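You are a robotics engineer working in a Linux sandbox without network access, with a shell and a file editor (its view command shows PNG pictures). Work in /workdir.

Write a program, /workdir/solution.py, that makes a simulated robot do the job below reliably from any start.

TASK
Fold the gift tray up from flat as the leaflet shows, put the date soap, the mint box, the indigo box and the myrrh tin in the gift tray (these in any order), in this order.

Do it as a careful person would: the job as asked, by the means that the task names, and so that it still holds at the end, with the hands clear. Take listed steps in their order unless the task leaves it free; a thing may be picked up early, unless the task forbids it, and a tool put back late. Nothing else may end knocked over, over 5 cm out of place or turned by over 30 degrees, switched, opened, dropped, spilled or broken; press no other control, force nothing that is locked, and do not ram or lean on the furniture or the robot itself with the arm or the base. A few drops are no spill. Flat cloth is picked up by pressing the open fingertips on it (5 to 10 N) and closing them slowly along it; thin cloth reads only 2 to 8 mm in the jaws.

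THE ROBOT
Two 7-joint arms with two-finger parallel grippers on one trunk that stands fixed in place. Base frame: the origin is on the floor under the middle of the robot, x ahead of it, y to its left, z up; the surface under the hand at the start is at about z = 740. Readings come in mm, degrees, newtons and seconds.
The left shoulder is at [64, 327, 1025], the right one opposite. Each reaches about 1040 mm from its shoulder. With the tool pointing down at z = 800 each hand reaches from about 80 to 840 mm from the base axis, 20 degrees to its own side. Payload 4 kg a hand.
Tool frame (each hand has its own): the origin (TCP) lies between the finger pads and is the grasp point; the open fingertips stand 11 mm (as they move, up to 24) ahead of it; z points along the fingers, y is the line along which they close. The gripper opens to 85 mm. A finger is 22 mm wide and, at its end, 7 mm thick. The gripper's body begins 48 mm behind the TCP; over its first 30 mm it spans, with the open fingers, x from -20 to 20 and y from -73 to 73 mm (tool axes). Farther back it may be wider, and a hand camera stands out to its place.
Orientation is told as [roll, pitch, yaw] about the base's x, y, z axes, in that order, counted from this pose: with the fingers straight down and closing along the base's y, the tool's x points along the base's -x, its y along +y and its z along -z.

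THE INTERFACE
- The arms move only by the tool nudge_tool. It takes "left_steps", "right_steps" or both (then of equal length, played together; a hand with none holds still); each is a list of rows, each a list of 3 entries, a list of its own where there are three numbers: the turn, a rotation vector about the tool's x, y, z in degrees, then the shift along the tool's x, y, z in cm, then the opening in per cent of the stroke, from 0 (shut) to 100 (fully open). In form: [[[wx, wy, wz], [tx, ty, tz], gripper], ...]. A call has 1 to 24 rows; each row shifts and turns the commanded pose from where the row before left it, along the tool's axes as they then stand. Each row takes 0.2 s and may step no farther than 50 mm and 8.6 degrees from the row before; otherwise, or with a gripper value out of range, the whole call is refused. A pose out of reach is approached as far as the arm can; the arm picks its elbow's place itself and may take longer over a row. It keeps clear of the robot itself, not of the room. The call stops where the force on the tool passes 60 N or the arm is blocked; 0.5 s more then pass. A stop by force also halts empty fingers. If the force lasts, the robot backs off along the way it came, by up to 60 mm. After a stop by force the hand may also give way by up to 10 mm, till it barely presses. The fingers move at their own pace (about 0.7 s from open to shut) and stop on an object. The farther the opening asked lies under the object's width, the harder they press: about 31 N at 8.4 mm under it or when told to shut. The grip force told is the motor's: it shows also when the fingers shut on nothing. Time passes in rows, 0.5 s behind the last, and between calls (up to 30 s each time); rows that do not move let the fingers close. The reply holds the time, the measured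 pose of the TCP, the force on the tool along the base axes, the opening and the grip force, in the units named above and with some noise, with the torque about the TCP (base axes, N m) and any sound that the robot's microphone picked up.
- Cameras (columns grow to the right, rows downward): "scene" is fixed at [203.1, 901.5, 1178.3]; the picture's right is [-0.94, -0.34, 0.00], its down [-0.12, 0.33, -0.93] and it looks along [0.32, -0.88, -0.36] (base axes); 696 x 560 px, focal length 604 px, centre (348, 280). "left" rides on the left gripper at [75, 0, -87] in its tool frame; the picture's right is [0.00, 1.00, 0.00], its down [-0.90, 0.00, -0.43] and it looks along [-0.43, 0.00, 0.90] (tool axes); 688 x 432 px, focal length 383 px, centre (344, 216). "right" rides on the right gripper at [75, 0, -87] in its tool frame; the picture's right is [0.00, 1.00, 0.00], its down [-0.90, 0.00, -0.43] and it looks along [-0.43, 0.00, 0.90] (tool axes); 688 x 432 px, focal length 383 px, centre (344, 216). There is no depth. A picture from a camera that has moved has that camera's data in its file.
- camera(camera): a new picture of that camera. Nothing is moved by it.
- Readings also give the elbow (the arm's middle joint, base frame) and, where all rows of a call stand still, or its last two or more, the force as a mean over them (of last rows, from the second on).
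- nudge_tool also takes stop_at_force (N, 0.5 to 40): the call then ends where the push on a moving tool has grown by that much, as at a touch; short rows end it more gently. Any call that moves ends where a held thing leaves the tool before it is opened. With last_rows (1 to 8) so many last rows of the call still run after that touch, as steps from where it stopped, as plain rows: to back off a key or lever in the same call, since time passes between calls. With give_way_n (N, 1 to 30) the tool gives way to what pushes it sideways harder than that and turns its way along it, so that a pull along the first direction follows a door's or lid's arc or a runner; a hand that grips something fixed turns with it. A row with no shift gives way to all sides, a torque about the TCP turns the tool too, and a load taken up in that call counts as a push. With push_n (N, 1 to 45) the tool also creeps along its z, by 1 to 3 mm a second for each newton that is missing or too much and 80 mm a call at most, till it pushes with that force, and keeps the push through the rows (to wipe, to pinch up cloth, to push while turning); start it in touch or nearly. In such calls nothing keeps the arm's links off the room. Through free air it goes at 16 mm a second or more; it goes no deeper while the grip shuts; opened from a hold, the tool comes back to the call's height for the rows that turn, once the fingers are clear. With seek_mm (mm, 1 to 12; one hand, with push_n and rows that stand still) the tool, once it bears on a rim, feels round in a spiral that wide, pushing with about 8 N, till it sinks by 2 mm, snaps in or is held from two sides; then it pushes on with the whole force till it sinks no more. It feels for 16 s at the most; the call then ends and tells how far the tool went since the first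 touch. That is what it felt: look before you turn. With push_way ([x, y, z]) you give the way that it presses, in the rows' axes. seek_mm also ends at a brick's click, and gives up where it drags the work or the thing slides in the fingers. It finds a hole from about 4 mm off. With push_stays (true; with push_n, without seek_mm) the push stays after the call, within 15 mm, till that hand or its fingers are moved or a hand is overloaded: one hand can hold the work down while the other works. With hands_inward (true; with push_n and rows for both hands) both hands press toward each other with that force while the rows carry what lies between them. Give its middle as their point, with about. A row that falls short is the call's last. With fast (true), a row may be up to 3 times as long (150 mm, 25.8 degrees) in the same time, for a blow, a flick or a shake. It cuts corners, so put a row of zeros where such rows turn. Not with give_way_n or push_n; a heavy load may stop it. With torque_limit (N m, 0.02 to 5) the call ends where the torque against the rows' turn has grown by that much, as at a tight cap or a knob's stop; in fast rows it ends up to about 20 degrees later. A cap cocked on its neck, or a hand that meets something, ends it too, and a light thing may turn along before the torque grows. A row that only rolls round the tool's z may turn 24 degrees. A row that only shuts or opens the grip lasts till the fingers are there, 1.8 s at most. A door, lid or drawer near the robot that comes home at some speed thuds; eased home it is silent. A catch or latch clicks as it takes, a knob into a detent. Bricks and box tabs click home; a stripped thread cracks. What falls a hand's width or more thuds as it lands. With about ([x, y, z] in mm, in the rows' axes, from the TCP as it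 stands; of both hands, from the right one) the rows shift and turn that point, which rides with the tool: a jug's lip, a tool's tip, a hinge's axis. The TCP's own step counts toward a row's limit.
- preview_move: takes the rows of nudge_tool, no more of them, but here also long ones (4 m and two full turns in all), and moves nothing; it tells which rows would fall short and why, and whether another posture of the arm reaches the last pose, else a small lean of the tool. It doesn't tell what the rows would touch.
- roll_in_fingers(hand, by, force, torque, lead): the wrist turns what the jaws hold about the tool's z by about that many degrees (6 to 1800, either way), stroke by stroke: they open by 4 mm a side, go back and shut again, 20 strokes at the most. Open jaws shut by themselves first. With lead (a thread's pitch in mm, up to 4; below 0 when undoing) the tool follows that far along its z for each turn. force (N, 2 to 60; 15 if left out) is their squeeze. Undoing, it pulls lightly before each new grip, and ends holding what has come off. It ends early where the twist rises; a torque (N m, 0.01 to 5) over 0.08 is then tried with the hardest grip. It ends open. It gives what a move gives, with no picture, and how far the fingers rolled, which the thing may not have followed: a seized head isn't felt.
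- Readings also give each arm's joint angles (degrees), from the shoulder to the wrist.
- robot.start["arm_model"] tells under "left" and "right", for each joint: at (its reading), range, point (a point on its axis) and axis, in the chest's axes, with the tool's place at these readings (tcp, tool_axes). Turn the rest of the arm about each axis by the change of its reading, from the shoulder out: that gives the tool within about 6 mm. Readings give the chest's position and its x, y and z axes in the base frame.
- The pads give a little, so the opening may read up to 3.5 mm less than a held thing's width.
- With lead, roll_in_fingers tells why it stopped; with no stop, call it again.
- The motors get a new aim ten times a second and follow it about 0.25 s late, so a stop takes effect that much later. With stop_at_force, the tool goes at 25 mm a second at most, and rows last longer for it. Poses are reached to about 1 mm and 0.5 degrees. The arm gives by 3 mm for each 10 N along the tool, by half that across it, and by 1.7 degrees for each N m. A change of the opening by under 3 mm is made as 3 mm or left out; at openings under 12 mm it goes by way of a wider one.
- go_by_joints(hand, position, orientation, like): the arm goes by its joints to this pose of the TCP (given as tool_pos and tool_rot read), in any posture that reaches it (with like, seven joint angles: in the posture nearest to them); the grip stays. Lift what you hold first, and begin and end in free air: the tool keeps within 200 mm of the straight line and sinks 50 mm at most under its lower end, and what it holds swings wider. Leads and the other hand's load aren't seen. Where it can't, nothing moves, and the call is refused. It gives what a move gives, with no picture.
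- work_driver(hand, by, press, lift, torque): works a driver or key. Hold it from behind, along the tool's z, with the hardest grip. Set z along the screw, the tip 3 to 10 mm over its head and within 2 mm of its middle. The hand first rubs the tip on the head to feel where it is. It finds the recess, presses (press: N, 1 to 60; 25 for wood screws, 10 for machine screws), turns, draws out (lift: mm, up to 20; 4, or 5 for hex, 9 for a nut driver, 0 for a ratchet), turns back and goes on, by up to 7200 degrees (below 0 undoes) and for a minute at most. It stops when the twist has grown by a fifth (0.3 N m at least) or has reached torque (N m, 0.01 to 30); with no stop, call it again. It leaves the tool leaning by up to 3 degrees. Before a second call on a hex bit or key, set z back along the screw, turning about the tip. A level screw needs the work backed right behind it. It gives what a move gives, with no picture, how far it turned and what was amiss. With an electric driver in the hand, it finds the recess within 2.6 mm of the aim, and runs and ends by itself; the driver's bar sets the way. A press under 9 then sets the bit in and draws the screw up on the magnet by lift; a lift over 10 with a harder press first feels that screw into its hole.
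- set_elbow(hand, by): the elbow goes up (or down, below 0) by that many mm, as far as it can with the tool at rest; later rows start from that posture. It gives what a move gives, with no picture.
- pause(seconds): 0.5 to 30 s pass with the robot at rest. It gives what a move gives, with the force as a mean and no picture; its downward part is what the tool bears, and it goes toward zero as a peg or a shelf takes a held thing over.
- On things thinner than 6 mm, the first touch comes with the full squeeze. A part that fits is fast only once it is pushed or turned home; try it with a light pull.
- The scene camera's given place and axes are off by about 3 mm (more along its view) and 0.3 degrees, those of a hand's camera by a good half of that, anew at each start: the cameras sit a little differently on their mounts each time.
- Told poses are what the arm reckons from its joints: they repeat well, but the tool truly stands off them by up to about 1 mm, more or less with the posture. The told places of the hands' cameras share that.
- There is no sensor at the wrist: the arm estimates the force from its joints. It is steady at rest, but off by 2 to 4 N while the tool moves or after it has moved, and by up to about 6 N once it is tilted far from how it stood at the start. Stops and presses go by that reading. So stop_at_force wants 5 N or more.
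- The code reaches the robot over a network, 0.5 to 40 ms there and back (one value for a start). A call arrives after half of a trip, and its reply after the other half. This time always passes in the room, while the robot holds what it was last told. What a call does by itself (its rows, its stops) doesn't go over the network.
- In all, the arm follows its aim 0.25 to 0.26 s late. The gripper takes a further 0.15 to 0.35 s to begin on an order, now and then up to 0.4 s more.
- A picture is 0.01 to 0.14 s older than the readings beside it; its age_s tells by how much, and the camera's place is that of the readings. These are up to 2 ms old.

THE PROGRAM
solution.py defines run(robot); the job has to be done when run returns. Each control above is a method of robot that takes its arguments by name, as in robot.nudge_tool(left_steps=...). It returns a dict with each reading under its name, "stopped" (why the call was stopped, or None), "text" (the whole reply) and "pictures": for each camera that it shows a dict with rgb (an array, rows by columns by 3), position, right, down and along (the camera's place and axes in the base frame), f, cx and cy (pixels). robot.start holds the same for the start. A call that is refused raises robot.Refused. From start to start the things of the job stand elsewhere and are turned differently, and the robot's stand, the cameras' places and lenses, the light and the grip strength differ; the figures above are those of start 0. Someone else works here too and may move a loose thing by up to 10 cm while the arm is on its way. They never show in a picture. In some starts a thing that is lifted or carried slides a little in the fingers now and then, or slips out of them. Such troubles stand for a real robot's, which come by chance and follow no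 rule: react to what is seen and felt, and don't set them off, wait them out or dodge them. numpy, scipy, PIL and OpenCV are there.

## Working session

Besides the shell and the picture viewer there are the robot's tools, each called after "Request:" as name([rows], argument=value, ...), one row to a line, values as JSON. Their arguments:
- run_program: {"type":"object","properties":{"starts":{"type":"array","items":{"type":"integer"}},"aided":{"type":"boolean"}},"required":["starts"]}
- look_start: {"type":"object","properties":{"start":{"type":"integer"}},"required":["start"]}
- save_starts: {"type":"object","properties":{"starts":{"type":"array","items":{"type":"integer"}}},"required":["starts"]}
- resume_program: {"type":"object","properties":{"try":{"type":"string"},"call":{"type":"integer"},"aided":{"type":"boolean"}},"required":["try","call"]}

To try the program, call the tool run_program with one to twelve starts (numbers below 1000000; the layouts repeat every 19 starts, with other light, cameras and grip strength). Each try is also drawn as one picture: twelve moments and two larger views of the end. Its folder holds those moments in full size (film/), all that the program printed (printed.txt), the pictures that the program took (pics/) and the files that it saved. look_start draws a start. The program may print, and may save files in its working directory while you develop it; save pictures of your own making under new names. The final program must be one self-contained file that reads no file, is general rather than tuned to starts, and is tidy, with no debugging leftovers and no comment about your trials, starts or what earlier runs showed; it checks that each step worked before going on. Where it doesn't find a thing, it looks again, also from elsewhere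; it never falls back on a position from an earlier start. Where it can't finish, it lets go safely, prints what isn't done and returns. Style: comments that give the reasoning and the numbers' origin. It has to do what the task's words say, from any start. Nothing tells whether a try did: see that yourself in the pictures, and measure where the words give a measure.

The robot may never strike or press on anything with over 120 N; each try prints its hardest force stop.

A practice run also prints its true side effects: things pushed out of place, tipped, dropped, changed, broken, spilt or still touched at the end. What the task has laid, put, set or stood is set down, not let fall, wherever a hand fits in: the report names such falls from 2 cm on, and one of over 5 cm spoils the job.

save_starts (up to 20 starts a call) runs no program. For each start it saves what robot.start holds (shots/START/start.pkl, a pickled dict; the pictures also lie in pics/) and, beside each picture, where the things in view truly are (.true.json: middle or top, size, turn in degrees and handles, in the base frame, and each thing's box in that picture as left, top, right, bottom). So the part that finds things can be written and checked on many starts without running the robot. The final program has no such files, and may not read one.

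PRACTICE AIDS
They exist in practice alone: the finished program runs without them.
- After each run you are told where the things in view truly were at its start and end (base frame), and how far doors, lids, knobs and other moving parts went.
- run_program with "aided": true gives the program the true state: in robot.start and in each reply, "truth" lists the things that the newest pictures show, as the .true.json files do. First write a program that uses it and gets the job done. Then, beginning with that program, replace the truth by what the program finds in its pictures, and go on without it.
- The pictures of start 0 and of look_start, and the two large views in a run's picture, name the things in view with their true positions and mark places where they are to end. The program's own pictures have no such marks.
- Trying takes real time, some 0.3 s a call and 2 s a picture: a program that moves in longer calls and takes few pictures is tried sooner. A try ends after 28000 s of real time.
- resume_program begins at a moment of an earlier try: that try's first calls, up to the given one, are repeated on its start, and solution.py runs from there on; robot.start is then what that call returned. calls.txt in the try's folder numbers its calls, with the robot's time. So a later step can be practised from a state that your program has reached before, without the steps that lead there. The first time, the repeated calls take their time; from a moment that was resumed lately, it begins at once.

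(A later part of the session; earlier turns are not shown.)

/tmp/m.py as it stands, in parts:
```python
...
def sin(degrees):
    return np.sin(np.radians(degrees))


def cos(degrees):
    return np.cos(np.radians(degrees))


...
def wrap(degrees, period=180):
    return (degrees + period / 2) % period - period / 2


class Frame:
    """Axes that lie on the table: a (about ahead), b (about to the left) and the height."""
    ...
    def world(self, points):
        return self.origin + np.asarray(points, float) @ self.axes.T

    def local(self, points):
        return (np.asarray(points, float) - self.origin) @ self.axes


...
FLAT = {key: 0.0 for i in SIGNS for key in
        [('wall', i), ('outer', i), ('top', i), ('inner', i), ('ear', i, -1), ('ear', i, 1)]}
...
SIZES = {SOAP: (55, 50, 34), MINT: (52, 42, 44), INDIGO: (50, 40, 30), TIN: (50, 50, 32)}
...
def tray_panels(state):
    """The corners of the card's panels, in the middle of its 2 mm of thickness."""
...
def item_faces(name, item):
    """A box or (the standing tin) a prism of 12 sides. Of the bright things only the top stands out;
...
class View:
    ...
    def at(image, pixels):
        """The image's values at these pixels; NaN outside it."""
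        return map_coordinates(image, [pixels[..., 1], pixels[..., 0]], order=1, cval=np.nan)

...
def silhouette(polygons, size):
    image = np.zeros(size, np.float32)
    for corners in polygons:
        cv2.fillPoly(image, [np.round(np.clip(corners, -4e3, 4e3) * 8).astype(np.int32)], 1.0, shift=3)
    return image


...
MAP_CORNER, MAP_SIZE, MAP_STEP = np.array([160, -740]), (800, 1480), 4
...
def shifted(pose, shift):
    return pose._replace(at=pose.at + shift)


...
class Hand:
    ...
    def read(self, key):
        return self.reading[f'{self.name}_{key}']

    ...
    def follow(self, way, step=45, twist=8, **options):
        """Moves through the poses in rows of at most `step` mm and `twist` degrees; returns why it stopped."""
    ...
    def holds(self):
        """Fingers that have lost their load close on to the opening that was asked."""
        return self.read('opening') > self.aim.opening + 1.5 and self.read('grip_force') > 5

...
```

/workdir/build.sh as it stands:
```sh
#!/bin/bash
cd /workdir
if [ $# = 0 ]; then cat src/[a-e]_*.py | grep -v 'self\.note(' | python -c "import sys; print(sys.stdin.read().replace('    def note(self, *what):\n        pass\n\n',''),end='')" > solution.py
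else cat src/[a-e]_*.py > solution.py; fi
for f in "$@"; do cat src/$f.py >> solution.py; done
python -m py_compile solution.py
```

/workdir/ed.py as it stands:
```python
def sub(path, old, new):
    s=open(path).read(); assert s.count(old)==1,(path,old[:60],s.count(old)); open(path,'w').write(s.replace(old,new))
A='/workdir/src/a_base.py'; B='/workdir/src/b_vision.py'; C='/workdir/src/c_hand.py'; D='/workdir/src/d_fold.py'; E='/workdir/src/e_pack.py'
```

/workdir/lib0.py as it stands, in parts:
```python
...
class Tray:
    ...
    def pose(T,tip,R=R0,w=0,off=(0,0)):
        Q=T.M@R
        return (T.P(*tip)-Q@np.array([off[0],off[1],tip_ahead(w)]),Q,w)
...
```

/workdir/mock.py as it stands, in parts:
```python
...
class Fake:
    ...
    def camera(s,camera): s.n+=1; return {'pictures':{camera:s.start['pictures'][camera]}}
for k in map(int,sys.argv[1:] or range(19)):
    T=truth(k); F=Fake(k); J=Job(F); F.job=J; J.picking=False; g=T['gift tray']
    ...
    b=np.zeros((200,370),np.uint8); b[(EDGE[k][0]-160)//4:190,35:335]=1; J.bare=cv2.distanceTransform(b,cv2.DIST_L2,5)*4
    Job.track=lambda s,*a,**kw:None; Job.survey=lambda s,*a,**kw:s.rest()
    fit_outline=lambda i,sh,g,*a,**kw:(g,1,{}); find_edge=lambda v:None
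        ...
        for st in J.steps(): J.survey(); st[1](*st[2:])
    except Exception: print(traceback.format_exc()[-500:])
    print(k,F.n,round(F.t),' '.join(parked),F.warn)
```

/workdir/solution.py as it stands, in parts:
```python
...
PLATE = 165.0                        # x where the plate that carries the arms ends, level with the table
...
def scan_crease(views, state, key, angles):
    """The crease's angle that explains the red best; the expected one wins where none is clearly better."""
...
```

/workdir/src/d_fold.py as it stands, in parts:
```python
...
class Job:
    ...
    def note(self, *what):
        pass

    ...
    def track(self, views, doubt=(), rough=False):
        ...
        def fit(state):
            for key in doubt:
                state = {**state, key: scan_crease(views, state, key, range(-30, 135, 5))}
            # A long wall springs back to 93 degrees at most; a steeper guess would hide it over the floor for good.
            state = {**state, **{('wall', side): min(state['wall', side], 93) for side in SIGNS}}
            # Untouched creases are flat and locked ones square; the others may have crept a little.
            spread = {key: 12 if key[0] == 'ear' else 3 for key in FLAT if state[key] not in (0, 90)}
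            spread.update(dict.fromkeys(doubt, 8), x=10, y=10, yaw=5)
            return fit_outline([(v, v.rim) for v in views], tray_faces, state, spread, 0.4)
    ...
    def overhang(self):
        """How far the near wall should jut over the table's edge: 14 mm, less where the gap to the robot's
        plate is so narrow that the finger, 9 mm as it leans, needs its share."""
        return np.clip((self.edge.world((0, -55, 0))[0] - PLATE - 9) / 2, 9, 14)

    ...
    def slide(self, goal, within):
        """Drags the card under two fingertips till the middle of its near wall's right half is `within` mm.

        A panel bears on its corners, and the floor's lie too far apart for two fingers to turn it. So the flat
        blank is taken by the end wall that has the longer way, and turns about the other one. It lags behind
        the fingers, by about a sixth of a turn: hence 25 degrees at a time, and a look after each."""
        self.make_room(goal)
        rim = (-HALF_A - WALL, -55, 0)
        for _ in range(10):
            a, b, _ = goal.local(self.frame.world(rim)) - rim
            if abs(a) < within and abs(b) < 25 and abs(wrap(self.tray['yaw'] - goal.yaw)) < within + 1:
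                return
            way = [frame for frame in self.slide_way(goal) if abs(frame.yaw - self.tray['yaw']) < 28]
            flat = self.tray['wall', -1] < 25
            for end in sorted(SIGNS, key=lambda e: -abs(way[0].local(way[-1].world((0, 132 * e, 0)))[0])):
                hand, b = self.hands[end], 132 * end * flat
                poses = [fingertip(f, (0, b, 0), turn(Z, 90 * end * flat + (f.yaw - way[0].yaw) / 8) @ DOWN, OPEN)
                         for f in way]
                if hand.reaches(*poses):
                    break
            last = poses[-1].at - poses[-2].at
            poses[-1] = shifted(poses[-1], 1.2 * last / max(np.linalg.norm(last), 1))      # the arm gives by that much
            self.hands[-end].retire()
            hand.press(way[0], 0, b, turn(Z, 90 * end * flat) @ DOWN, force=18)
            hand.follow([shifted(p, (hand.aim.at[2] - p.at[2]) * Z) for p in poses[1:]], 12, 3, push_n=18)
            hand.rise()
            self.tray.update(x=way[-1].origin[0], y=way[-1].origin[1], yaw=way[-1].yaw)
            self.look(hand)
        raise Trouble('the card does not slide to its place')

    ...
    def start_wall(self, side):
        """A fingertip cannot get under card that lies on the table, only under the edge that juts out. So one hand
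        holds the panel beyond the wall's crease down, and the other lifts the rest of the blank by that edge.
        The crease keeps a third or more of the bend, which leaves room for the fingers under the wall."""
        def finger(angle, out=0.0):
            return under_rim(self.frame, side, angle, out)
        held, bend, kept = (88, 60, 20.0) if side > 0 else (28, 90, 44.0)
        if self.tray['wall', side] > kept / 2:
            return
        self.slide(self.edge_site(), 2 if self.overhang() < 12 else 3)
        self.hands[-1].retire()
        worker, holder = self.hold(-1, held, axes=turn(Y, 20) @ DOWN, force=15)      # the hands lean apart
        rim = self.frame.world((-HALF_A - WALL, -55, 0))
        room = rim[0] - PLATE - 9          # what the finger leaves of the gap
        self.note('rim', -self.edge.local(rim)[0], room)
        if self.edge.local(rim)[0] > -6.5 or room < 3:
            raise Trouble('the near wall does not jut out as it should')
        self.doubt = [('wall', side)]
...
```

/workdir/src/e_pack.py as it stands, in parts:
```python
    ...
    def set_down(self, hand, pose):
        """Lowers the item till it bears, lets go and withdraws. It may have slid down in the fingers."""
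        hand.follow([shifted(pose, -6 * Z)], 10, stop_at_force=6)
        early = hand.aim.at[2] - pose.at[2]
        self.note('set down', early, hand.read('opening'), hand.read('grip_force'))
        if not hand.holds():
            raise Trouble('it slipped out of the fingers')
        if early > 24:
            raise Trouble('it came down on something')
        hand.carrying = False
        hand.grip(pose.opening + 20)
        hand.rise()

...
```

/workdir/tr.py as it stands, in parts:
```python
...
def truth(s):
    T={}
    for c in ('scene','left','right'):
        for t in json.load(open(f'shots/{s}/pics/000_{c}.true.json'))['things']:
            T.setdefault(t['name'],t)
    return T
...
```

View /tmp/a.png

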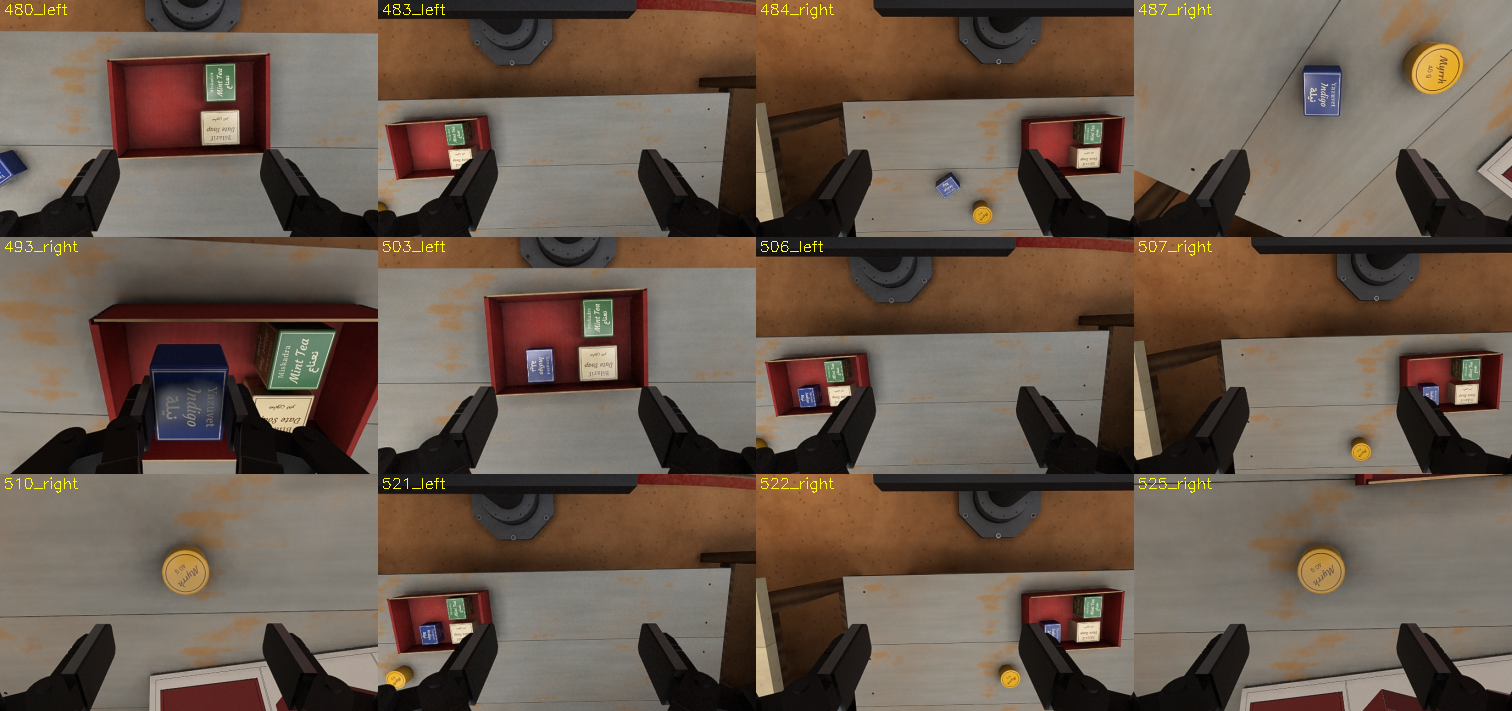

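```bash
cd /workdir && cat > /tmp/e.py <<'E'
import sys; sys.path.insert(0,'/workdir')
from ed import *
sub(D,"1.2 * last","2.5 * last")
sub(D,"2 if self.overhang() < 12 else 3)","2 if self.overhang() < 13 else 4)")
sub(E,'''        """Lowers the item till it bears, lets go and withdraws. It may have slid down in the fingers."""
        hand.follow([shifted(pose, -6 * Z)], 10, stop_at_force=6)
        early = hand.aim.at[2] - pose.at[2]
        self.note('set down', early, hand.read('opening'), hand.read('grip_force'))
''','''        """Lowers the item till it bears, lets go and withdraws. It may have slid down in the fingers and bear
        early; but the force is only an estimate, so such a touch counts once it repeats at the same height."""
        early = np.inf
        for _ in range(5):
            hand.follow([shifted(pose, -6 * Z)], 10, stop_at_force=6)
            before, early = early, hand.aim.at[2] - pose.at[2]
            self.note('set down', early, hand.read('opening'), hand.read('grip_force'))
            if early < 5 or before - early < 3 or not hand.holds():
                break
''')
E
python /tmp/e.py; grep -h calibrated runs/04[0-9]*/log.txt runs/05*/log.txt /dev/null -H | sed 's/runs\/[0-9]*_start\([0-9]*\).*\[ *\([0-9.]*\) *0\. *740\. *\] \(.*\)/\1 \2 \3/' | awk '{print $1%19,$2,$3}' | sort -n -u > /tmp/edges.txt; cat /tmp/edges.txt | tr '\n' ';'; cat tr.py
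```

```text
0 347.7 2.67;1 230.9 -0.58;2 263.8 -2.28;3 243.9 -0.82;4 376.8 6.96;5 244.2 6.37;6 358.8 -5.08;7 358. -5.95;8 358.3 3.72;9 351. 6.3;10 252.6 1.25;11 208.8 -2.03;12 304.1 5.07;13 267.3 6.95;14 207.4 -3.95;15 334.4 6.66;16 247. -6.4;17 238.8 7.1;18 367.8 0.85;import json,glob,pickle,numpy as np
def truth(s):
    T={}
    for c in ('scene','left','right'):
        for t in json.load(open(f'shots/{s}/pics/000_{c}.true.json'))['things']:
            T.setdefault(t['name'],t)
    return T
def start(s): return pickle.load(open(f'shots/{s}/start.pkl','rb'))
if __name__=='__main__':
  for s in range(19):
    T=truth(s);d=start(s)
    print('---',s,d['left_tool_pos'],d['right_tool_pos'],d['pictures']['scene']['position'], d['chest position'])
    g=T['gift tray']
    for n,t in T.items():
        if 'size' in t: print('  ',n,t.get('centre',t.get('top')),t['size'],t['yaw'])
    c=np.array(g['centre'])
    print('   ',{n[10:]:round(float(abs(np.cross(np.array(t['pivot'])-c,t['axis'])[2])),1) for n,t in T.items() if 'pivot' in t})
```

```bash
cd /workdir && cat > /tmp/st.py <<'E'
import sys; sys.path.insert(0,'/workdir')
import numpy as np
from tr import *
np.set_printoptions(suppress=True,precision=0,linewidth=220)
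E={int(l.split()[0]):tuple(map(float,l.split()[1:])) for l in open('/tmp/edges.txt')}
for k in range(19):
    T=truth(k); x,yaw=E[k]; c,s=np.cos(np.radians(yaw)),np.sin(np.radians(yaw)); R=np.array([[c,-s],[s,c]])
    f=lambda n:(np.array(T[n]['centre'][:2])-[x,0])@R
    print(k,x,yaw,'tray',f('gift tray'),round((T['gift tray']['yaw']-yaw)%180-90),*[f(n) for n in('date soap','mint box','indigo box','myrrh tin')],'leaf',f('leaflet') if 'leaflet' in T else '', round(T['leaflet']['yaw']+90-yaw) if 'leaflet' in T else '', T.get('leaflet',{}).get('size') if k==0 else '')
E
python /tmp/st.py
```

```text
0 347.7 2.67 tray [243. 100.] 5 [299. 377.] [ 69. 358.] [ 176. -175.] [ 158. -289.] leaf   None
1 230.9 -0.58 tray [142.  32.] 13 [261. 304.] [ 65. 324.] [ 420. -255.] [ 126. -258.] leaf   
2 263.8 -2.28 tray [174. -37.] 14 [341. 196.] [143. 332.] [ 355. -291.] [ 111. -319.] leaf   
3 243.9 -0.82 tray [194. -98.] -70 [ 67. 129.] [138. 265.] [ 293. -264.] [ 304. -418.] leaf   
4 376.8 6.96 tray [180. -59.] 2 [ 76. 300.] [282. 249.] [ 299. -396.] [ 339. -298.] leaf   
5 244.2 6.37 tray [187. -84.] -16 [176. 305.] [262. 234.] [ 362. -243.] [ 230. -509.] leaf   
6 358.8 -5.08 tray [ 216. -135.] -5 [301. 229.] [275. 144.] [  69. -504.] [ 332. -527.] leaf   
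7 358.0 -5.95 tray [228.   6.] -22 [ 97. 263.] [275. 254.] [ 367. -375.] [ 451. -219.] leaf   
8 358.3 3.72 tray [156. -73.] -30 [ 56. 197.] [172. 227.] [ 216. -368.] [ 371. -279.] leaf   
9 351.0 6.3 tray [230.  69.] -1 [280. 464.] [ 83. 488.] [ 369. -107.] [ 183. -218.] leaf   
10 252.6 1.25 tray [174. -71.] 4 [248. 233.] [ 87. 249.] [ 371. -296.] [ 152. -371.] leaf   
11 208.8 -2.03 tray [199.  -5.] 38 [268. 197.] [ 70. 227.] [ 311. -338.] [ 101. -395.] leaf [475.  84.] 10 
12 304.1 5.07 tray [119. -48.] -1 [ 80. 238.] [242. 205.] [ 184. -384.] [ 341. -317.] leaf   
13 267.3 6.95 tray [216.  34.] 37 [232. 305.] [379. 109.] [ 347. -234.] [ 303. -343.] leaf   
14 207.4 -3.95 tray [ 193. -164.] -26 [168. 209.] [267. 122.] [ 202. -451.] [ 282. -365.] leaf [ 480. -154.] -10 
15 334.4 6.66 tray [219. -57.] -9 [313. 222.] [134. 375.] [ 142. -344.] [ 274. -385.] leaf   
16 247.0 -6.4 tray [165. -61.] 16 [333. 280.] [253. 202.] [ 406. -410.] [ 213. -517.] leaf   
17 238.8 7.1 tray [147.  24.] -5 [ 85. 354.] [342. 237.] [ 190. -250.] [ 342. -349.] leaf   
18 367.8 0.85 tray [231.  80.] -6 [ 73. 106.] [264. 358.] [ 177. -233.] [ 293. -209.] leaf   
```

```bash
cd /workdir && python - <<'E'
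s=open('mock.py').read()
a=s.index('for k in map(int'); b=s.index('    Job.track=lambda')
s=s[:a]+'''def layout(k):
    r=np.random.default_rng(k); E=Frame(r.uniform(192,385),0,r.uniform(-8,8))
    while 1:
        a,b=r.uniform(115,250),r.uniform(-170,130); yaw=r.uniform(-90,90) if r.random()<0.2 else r.normal(0,22)
        tray=dict(FLAT,x=E.world((a,b,0))[0],y=E.world((a,b,0))[1],yaw=wrap(yaw+E.yaw)); P=tray_panels(tray); A=E.local(np.vstack(P))[:,0]
        if A.min()>-3 and A.max()<420: break
    items={}
    for n,s in zip(SIZES,(1,1,-1,-1)):
        while 1:
            ia,ib=r.uniform(55,450),b+s*r.uniform(20,460); p=E.world((ia,ib,0))
            if abs(ib)>540 or ia>385 and abs(ib-b)<220 or np.hypot(p[0]-64,abs(p[1])-327)>735: continue
            if min(-cv2.pointPolygonTest(np.float32(q[:,:2]),(p[0],p[1]),True) for q in P)<40: continue
            if any(np.hypot(i['x']-p[0],i['y']-p[1])<85 for i in items.values()): continue
            items[n]=dict(x=p[0],y=p[1],yaw=r.uniform(0,180),z=0,size=SIZES[n]); break
    g=lambda ps:silhouette([(p[:,:2]-MAP_CORNER)[:,::-1]/4 for p in ps],(200,370))
    bare=g([E.world([(0,-580,0),(520,-580,0),(520,540,0),(0,540,0)])])*(1-g(P+[item_faces(n,i)[0] for n,i in items.items()]+[E.world([(370,b-260,0),(600,b-260,0),(600,b+260,0),(370,b+260,0)])]))
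    return tray,E,items,cv2.distanceTransform(np.uint8(bare),cv2.DIST_L2,5)*4
for k in range(int(sys.argv[1]),int(sys.argv[2])):
    F=Fake(k%19); J=Job(F); F.job=J; J.picking=False
    J.tray,J.edge,J.items,J.bare=layout(k); desc=(round(J.edge.origin[0]),round(J.edge.yaw),[round(J.tray[q]) for q in('x','y','yaw')])
'''+s[b:]
s=s.replace("print(traceback.format_exc()[-500:])","print(k,desc,'FAIL',traceback.format_exc().splitlines()[-1],{n:(round(i['x']),round(i['y'])) for n,i in J.items.items()})").replace("print(k,F.n,round(F.t),' '.join(parked),F.warn)","print(k,desc,F.warn)")
open('mockr.py','w').write(s)
E
nproc; time (for i in 0 1 2 3; do OMP_NUM_THREADS=1 timeout 550 python mockr.py $((i*60)) $((i*60+60)) > /tmp/mr$i.txt & done; wait); cat /tmp/mr?.txt | wc -l;  cat /tmp/mr?.txt | grep -v '{}$' | cut -c1-230 | head -70
```

```text
2
240
real	2m24.009s
user	4m27.501s
sys	0m18.103s
```

```bash
cd /workdir && head -3 /tmp/mr0.txt; printf '\nPLATE = 183.0\n' > src/x_plate.py && ./build.sh z_debug x_plate && tail -3 solution.py
```

```text
0 (315, -4, [515, 36, -32]) {}
1 (291, 7, [410, 131, 17]) {}
2 (242, -3, [459, -155, 22]) {}
        pickle.dump((SPY.all, SAVED), open('truth.pkl', 'wb'))

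PLATE = 183.0
```

Request:
run_program(starts=[30], aided=true)

```text
start 30: the program ran to its end; ended at 905 s after 528 calls; force stops 0; side effects: none; picture: runs/054_start30/film.png
truly, at the start (base frame, mm): gift tray middle [407.0, -12.0, 741.0], turned -54.0 degrees; date soap middle [484.0, 187.0, 757.0], turned 24.0 degrees; gift tray inside top [410.0, -10.0, 742.0], turned -54.0 degrees; mint box middle [287.0, 224.0, 762.0], turned -169.0 degrees; indigo box middle [508.0, -349.0, 755.0], turned -129.0 degrees; myrrh tin middle [296.0, -398.0, 756.0], turned 124.0 degrees; leaflet middle [686.0, 67.0, 873.0], turned -82.0 degrees; gift tray left back ear middle [401.0, 148.0, 741.0], turned to 0.0 degrees (shut 90.0, open 0.0); gift tray back wall middle [481.0, 42.0, 741.0], turned to 0.0 degrees (shut 90.0, open 0.0); gift tray right inner wall middle [518.0, -164.0, 741.0], turned to 0.0 degrees (shut 90.0, open 0.0); gift tray right front ear middle [412.0, -173.0, 741.0], turned to 0.0 degrees (shut 90.0, open 0.0); gift tray left outer wall middle [329.0, 94.0, 741.0], turned to 0.0 degrees (shut 90.0, open 0.0); gift tray right wall top middle [502.0, -142.0, 741.0], turned to 0.0 degrees (shut 90.0, open 0.0); gift tray left wall top middle [312.0, 117.0, 741.0], turned to 0.0 degrees (shut 90.0, open 0.0); gift tray right outer wall middle [485.0, -119.0, 741.0], turned to 0.0 degrees (shut 90.0, open 0.0); gift tray left inner wall middle [295.0, 139.0, 741.0], turned to 0.0 degrees (shut 90.0, open 0.0)
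truly, at the end (base frame, mm): gift tray middle [391.0, -11.0, 741.0], turned -91.0 degrees; date soap middle [424.0, 30.0, 759.0], turned -1.0 degrees; gift tray inside top [395.0, -11.0, 742.0], turned -91.0 degrees; mint box middle [362.0, 32.0, 764.0], turned 179.0 degrees; indigo box middle [423.0, -53.0, 757.0], turned -91.0 degrees; myrrh tin middle [360.0, -53.0, 758.0], turned 123.0 degrees; gift tray right wall top middle [389.0, -115.0, 793.0], turned to 88.8 degrees (shut 90.0, open 0.0); gift tray left wall top middle [393.0, 93.0, 793.0], turned to 89.1 degrees (shut 90.0, open 0.0); gift tray right outer wall middle [389.0, -117.0, 767.0], turned to 89.5 degrees (shut 90.0, open 0.0); gift tray right inner wall middle [389.0, -112.0, 768.0], turned to 90.4 degrees (shut 90.0, open 0.0); gift tray right front ear middle [352.0, -114.0, 766.0], turned to 89.6 degrees (shut 90.0, open 0.0); gift tray right back ear middle [426.0, -115.0, 766.0], turned to 89.6 degrees (shut 90.0, open 0.0); gift tray left outer wall middle [393.0, 95.0, 767.0], turned to 89.5 degrees (shut 90.0, open 0.0); gift tray left inner wall middle [393.0, 90.0, 768.0], turned to 90.1 degrees (shut 90.0, open 0.0); gift tray left front ear middle [356.0, 94.0, 766.0], turned to 89.6 degrees (shut 90.0, open 0.0); gift tray left back ear middle [430.0, 92.0, 766.0], turned to 89.6 degrees (shut 90.0, open 0.0)
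truly, parts that move: gift tray left back ear turns from 90 (shut) to 0 (open) degrees: 0 at the start, -27.7 to 145.5 on the way, 89.6 at the end; gift tray back wall turns from 90 (shut) to 0 (open) degrees: 0 at the start, 0 to 149.9 on the way, 89.3 at the end; gift tray right inner wall turns from 90 (shut) to 0 (open) degrees: 0 at the start, 0 to 105.9 on the way, 90.4 at the end; gift tray right front ear turns from 90 (shut) to 0 (open) degrees: 0 at the start, -32.6 to 150.4 on the way, 89.6 at the end; gift tray left outer wall turns from 90 (shut) to 0 (open) degrees: 0 at the start, 0 to 90.5 on the way, 89.5 at the end; gift tray right wall top turns from 90 (shut) to 0 (open) degrees: 0 at the start, 0 to 103.3 on the way, 88.8 at the end; gift tray left wall top turns from 90 (shut) to 0 (open) degrees: 0 at the start, 0 to 104 on the way, 89.1 at the end; gift tray right outer wall turns from 90 (shut) to 0 (open) degrees: 0 at the start, 0 to 90.5 on the way, 89.5 at the end
fold the near wall: a long wall stays flat
pack the indigo box: the indigo box is not between the fingers
The tray is folded and packed.
```

```bash
cd /workdir && awk '/calibrated/{f=1} f' runs/054_start30/log.txt | grep -v "survey\|every row" | head -24 | cut -c1-170; grep "set down" runs/054_start30/log.txt | cut -c1-50
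```

```text
[85 120s] calibrated x=323.4/324 y=-2.2/-2 yaw=-2.8/-3 0.95 [0.06, -0.03, -0.93, 0.2, 0.01, 0.04] [-0.88, -0.08, -0.33, 0.07, -0.03, -0.0] [208.7   0.  740. ] -1.93
[87 120s] track x=323.5/324 y=-3.6/-2 yaw=-3.0/-3 q=0.93 e=0.2,0.4
[97 137s] track x=320.5/321 y=-5.7/-5 yaw=-2.1/-2 q=0.97 e=0.2,0.3
[107 153s] track x=318.6/319 y=-5.5/-5 yaw=-2.2/-2 q=0.95 e=0.2,0.3
[113 164s] track x=318.7/319 y=-5.1/-5 yaw=-2.1/-2 q=0.98 e=0.2,0.3
[113 164s] rim 8.0 6.8 | x=319 y=-5 yaw=-2 | F [-3  3 15] [-1  0  0]
[116 173s] under | x=319 y=-5 yaw=-2 | F [-3  3 15] [-3  0 -2]
[117 178s] lifted | x=351 y=-6 yaw=-2 w+=58 w-=4 | F [-3  3 15] [ 0  0 -1]
[123 187s] track w+=20/22 x=320.4/321 y=-6.1/-5 yaw=-2.0/-2 q=0.99 e=0.3,0.3
[129 195s] track w+=20 x=320.6/321 y=-7.1/-5 yaw=-2.2/-2 q=0.94 e=0.2,0.4
[139 211s] track w+=21/22 x=318.1/318 y=-3.8/-3 yaw=-2.1/-2 q=0.97 e=0.2,0.3
[145 224s] track w+=21/22 x=317.7/318 y=-3.8/-3 yaw=-1.8/-2 q=0.95 e=0.2,0.3
[145 224s] rim 8.8 6.0 | x=318 y=-3 yaw=-2 w+=22 | F [-2  2 15] [ 0  2 -1]
[148 233s] under | x=318 y=-4 yaw=-2 w+=22 | F [-2  2 15] [ 0  2 -2]
[149 238s] lifted | x=320 y=-4 yaw=-1 w+=22 w-=84 | F [-2  2 15] [-2  2 -4]
[155 248s] track w-=-15/41 w+=22/22 x=319.6/320 y=-5.2/-4 yaw=-1.2/-1 q=1.00 e=0.5,0.3
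[155 248s] trouble fold the near wall a long wall stays flat | x=320 y=-4 yaw=-1 w+=22 w-=41 | F [ 0  0 -1] [0 2 1]
[163 257s] track w-=43 w+=21 x=319.7/320 y=-5.9/-4 yaw=-1.4/-1 q=0.97 e=0.4,0.5
[169 270s] track w-=41/41 w+=21/22 x=319.8/320 y=-5.0/-4 yaw=-1.3/-1 q=1.00 e=0.5,0.3
[178 297s] track w-=87/87 e--=-9/-8 e-+=-12/-8 w+=21/22 x=321.2/321 y=-5.7/-5 yaw=-0.6/-1 q=0.99 e=0.5,0.3
[187 323s] track w-=90/90 e--=-16/-15 e-+=-12/-15 w+=21/22 x=321.1/322 y=-5.8/-5 yaw=-0.6/-1 q=1.00 e=0.4,0.3
[195 331s] track w-=91 e--=-16/-15 e-+=-17/-15 w+=21 x=321.1/322 y=-7.4/-5 yaw=-0.7/-1 q=0.96 e=0.3,0.4
[201 345s] track w-=90/90 e--=-16/-15 e-+=-12/-15 w+=21/22 x=321.6/322 y=-5.9/-5 yaw=-0.7/-1 q=1.00 e=0.4,0.3
[211 374s] track w-=90/90 e--=-16/-15 e-+=-12/-15 w+=89/89 e+-=-14/-13 e++=-12/-13 x=321.2/322 y=-6.3/-6 yaw=-0.7/-1 q=0.97 e=0.5,0.3
[25 28s] set down -0.2 50.0 19.2 | x=407 y=-12 yaw
[41 46s] set down -0.3 41.2 9.9 | x=407 y=-12 yaw=
[418 763s] set down -0.0 50.0 18.8 | x=391 y=-11 y
[438 788s] set down -0.6 41.2 10.3 | x=391 y=-11 y
[474 833s] set down -0.5 49.1 10.3 | x=391 y=-11 y
[496 862s] set down 0.8 49.1 18.9 | x=391 y=-11 ya
```

```bash
cd /workdir && cat > /tmp/e.py <<'E'
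import sys; sys.path.insert(0,'/workdir')
from ed import *
sub(D,'''            for key in doubt:
                state = {**state, key: scan_crease(views, state, key, range(-30, 135, 5))}
''','''            for key in doubt:       # only the ears ever get bent backward, as the long walls go over
                state = {**state, key: scan_crease(views, state, key, range(-30 if key[0] == 'ear' else 0, 135, 5))}
''')
E
grep -c "only the ears ever" src/d_fold.py; python /tmp/e.py; python mock.py | grep -v '{}'; ./build.sh && grep -c "note\|PLATE = 183\|Spy\|pickle" solution.py; awk 'length>120' solution.py; python -m pyflakes solution.py 2>/dev/null; diff solution_v1.py solution.py
```

```text
0
0
566,571c566,568
< def under_wall(tray, side, angle, lean, out=0.0, length=51, hinge=None):
<     """Shut fingers at the free edge of a long wall that stands at `angle`, 55 mm right of its middle.
< 
<     The wall's edge rests on the leaning fingers' flank, 15 mm from their tip; once the wall is steeper
<     than they are, their tip pushes its outer face. `hinge` and `length` name another crease and edge."""
<     axes = turn(Y, side * np.interp(angle, [100, 140], [lean, 0])) @ DOWN
---
> def lifting(side, angle, lean, hinge, length=WALL - 1):
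>     """Where a fingertip is as it turns card about a long crease, 55 mm right of the tray's middle. The card's
>     edge rests on the leaning finger, 15 mm from its tip; once the card is the steeper, the tip pushes its face."""
573c570
<     tip = np.array([side * HALF_A if hinge is None else hinge, -55, 1]) + outer + side * out * X
---
>     foot = np.array([hinge, -55, 1]) + outer
575,580c572,587
<         tip += length * along + 15 * axes[:, 2]
<     else:
<         tip += min(42, length - 15 + (angle - 90 + lean) / 5) * along
<     if side > 0 and angle < 90:      # the far wall has the table under it
<         tip[2] = max(tip[2], 2 + 22 * sin(lean))
<     return fingertip(tray, tip, axes, offset=(11 * side, 0))
---
>         return foot + length * along - 15 * turn(Y, side * lean)[:, 2]
>     return foot + min(42, length - 15 + (angle - 90 + lean) / 5) * along
> 
> 
> def under_rim(tray, side, angle, out=0.0):
>     """One finger of the open hand under the edge that juts over the table, with the card turned about the crease
>     of that side's wall. With its pad to the edge, it takes only 9 mm of the gap between table and robot."""
>     tip = lifting(-1, angle, 20, side * HALF_A, (1 + side) * HALF_A + WALL - 1) - out * X
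>     return fingertip(tray, tip, turn(Y, -20) @ turn(Z, -90) @ DOWN, OPEN, (0, -OPEN / 2))
> 
> 
> def behind_wall(tray, side, angle, out=0.0):
>     """Shut fingers behind a long wall that already stands up a little; their lower corner keeps 2 mm off the table."""
>     tip = lifting(side, angle, 12, side * HALF_A) + side * out * X
>     tip[2] = max(tip[2], 2 + 22 * sin(12))
>     return fingertip(tray, tip, turn(Y, side * np.interp(angle, [100, 140], [12, 0])) @ DOWN, offset=(11 * side, 0))
660,661c667,668
<             for key in doubt:
<                 state = {**state, key: scan_crease(views, state, key, range(-30, 135, 5))}
---
>             for key in doubt:       # only the ears ever get bent backward, as the long walls go over
>                 state = {**state, key: scan_crease(views, state, key, range(-30 if key[0] == 'ear' else 0, 135, 5))}
743,744c750,751
<         plate is so narrow that the finger, 24 mm as it leans, needs its share."""
<         return np.clip(0.68 * (self.edge.world((0, -55, 0))[0] - PLATE - 24), 8, 14)
---
>         plate is so narrow that the finger, 9 mm as it leans, needs its share."""
>         return np.clip((self.edge.world((0, -55, 0))[0] - PLATE - 9) / 2, 9, 14)
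787c794
<             poses[-1] = shifted(poses[-1], 1.2 * last / max(np.linalg.norm(last), 1))      # the arm gives by that much
---
>             poses[-1] = shifted(poses[-1], 2.5 * last / max(np.linalg.norm(last), 1))      # the arm gives by that much
806,816d812
<     def hold_at_edge(self, a, **how):
<         """Holds the blank with its near wall jutting out; returns also how far off it the finger can come down."""
<         self.slide(self.edge_site(), 2 if self.overhang() < 14 else 3)
<         self.hands[-1].retire()
<         worker, holder = self.hold(-1, a, **how)
<         rim = self.frame.world((-HALF_A - WALL, -55, 0))
<         room = rim[0] - PLATE - 24         # what the leaning finger leaves of the gap
<         if self.edge.local(rim)[0] > -6.5 or room < 3:
<             raise Trouble('the near wall does not jut out as it should')
<         return worker, holder, 6 + min(room / 2, 6)
< 
819,821c815,818
<     def start_far_wall(self):
<         """A fingertip cannot get under card that lies on the table. So the far wall is held flat while the rest
<         of the blank is lifted by its jutting edge; the crease keeps a third of that, and the wall stands up."""
---
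>     def start_wall(self, side):
>         """A fingertip cannot get under card that lies on the table, only under the edge that juts out. So one hand
>         holds the panel beyond the wall's crease down, and the other lifts the rest of the blank by that edge.
>         The crease keeps a third or more of the bend, which leaves room for the fingers under the wall."""
823,824c820,822
<             return under_wall(self.frame, -1, angle, 20, out, length=2 * HALF_A + 51, hinge=HALF_A)
<         if self.tray['wall', 1] > 9:
---
>             return under_rim(self.frame, side, angle, out)
>         held, bend, kept = (88, 60, 20.0) if side > 0 else (28, 90, 44.0)
>         if self.tray['wall', side] > kept / 2:
826,828c824,834
<         worker, holder, out = self.hold_at_edge(88, axes=turn(Y, 20) @ DOWN, force=15)
<         self.doubt = [('wall', 1)]
<         worker.come_down(finger(0, out))
---
>         self.slide(self.edge_site(), 2 if self.overhang() < 13 else 4)
>         self.hands[-1].retire()
>         worker, holder = self.hold(-1, held, axes=turn(Y, 20) @ DOWN, force=15)      # the hands lean apart
>         rim = self.frame.world((-HALF_A - WALL, -55, 0))
>         room = rim[0] - PLATE - 9          # what the finger leaves of the gap
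>         if self.edge.local(rim)[0] > -6.5 or room < 3:
>             raise Trouble('the near wall does not jut out as it should')
>         self.doubt = [('wall', side)]
>         beside = finger(0, min(room / 2, 8))
>         worker.travel(shifted(beside, -90 * beside.axes[:, 2]))
>         worker.feel([beside], 12, step=20)
830c836,837
<         worker.follow(arc(finger, 0, 60, 4) + arc(finger, 60, 18, 5) + [finger(18, 30)])
---
>         worker.follow(arc(finger, 0, bend, 4))
>         worker.follow(arc(finger, bend, kept - 2, 5) + [finger(kept - 2, 30)])
833c840
<         self.tray['wall', 1] = 20.0
---
>         self.tray['wall', side] = kept
835,836c842,843
<         if self.tray['wall', 1] <= 9:
<             raise Trouble('the far wall stays flat')
---
>         if self.tray['wall', side] <= kept / 2:
>             raise Trouble('a long wall stays flat')
840a848,849
>         def finger(angle, out=0.0):
>             return behind_wall(self.frame, side, angle, out)
843,849c852,854
<         if side < 0 and self.tray['wall', side] < 25:
<             worker, holder, out = self.hold_at_edge(28)
<         else:
<             (worker, holder), out = self.hold(-1, -28 * side), 12
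< 
<         def finger(angle, out=0.0):
<             return under_wall(self.frame, side, angle, 20 if side < 0 else 12, out)
---
>         if side < 0:        # the far wall has had its start while the near one still jutted out
>             self.start_wall(side)
>         worker, holder = self.hold(-1, -28 * side)
852,853c857,858
<             start = max(self.tray['wall', side] - 7, 0)
<             worker.come_down(finger(start, out), 100)
---
>             start = max(self.tray['wall', side] - 15, 0)
>             worker.come_down(finger(start, 12), 100)
861c866
<             rest, out = self.tray['wall', side], 12
---
>             rest = self.tray['wall', side]
1091,1093c1096,1103
<         """Lowers the item till it bears, lets go and withdraws. It may have slid down in the fingers."""
<         hand.follow([shifted(pose, -6 * Z)], 10, stop_at_force=6)
<         early = hand.aim.at[2] - pose.at[2]
---
>         """Lowers the item till it bears, lets go and withdraws. It may have slid down in the fingers and bear
>         early; but the force is only an estimate, so such a touch counts once it repeats at the same height."""
>         early = np.inf
>         for _ in range(5):
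>             hand.follow([shifted(pose, -6 * Z)], 10, stop_at_force=6)
>             before, early = early, hand.aim.at[2] - pose.at[2]
>             if early < 5 or before - early < 3 or not hand.holds():
>                 break
1192c1202
<                  ('raise the far wall off the table', self.start_far_wall),
---
>                  ('raise the far wall off the table', self.start_wall, 1),
```

```bash
cd /workdir && python - <<'E'
from ed import *
sub(D,"        held, bend, kept =","        # Where the holder presses (clear of the crease and of the lifting hand), the bend, and what stays of it.\n        held, bend, kept =")
E
./build.sh && awk 'length>120' solution.py; cp solution.py solution_v2.py; rm -rf src_bak5; cp -r src src_bak5; tail -12 solution.py
```

```text
                    hand.let_go()
        return False


def run(robot):
    job = Job(robot)
    todo = job.steps()
    while todo and job.attempt(*todo[0]):
        todo.pop(0)
    with suppress(Trouble, robot.Refused):
        job.rest()
    print('Not done: ' + '; '.join(step[0] for step in todo) if todo else 'The tray is folded and packed.')
```

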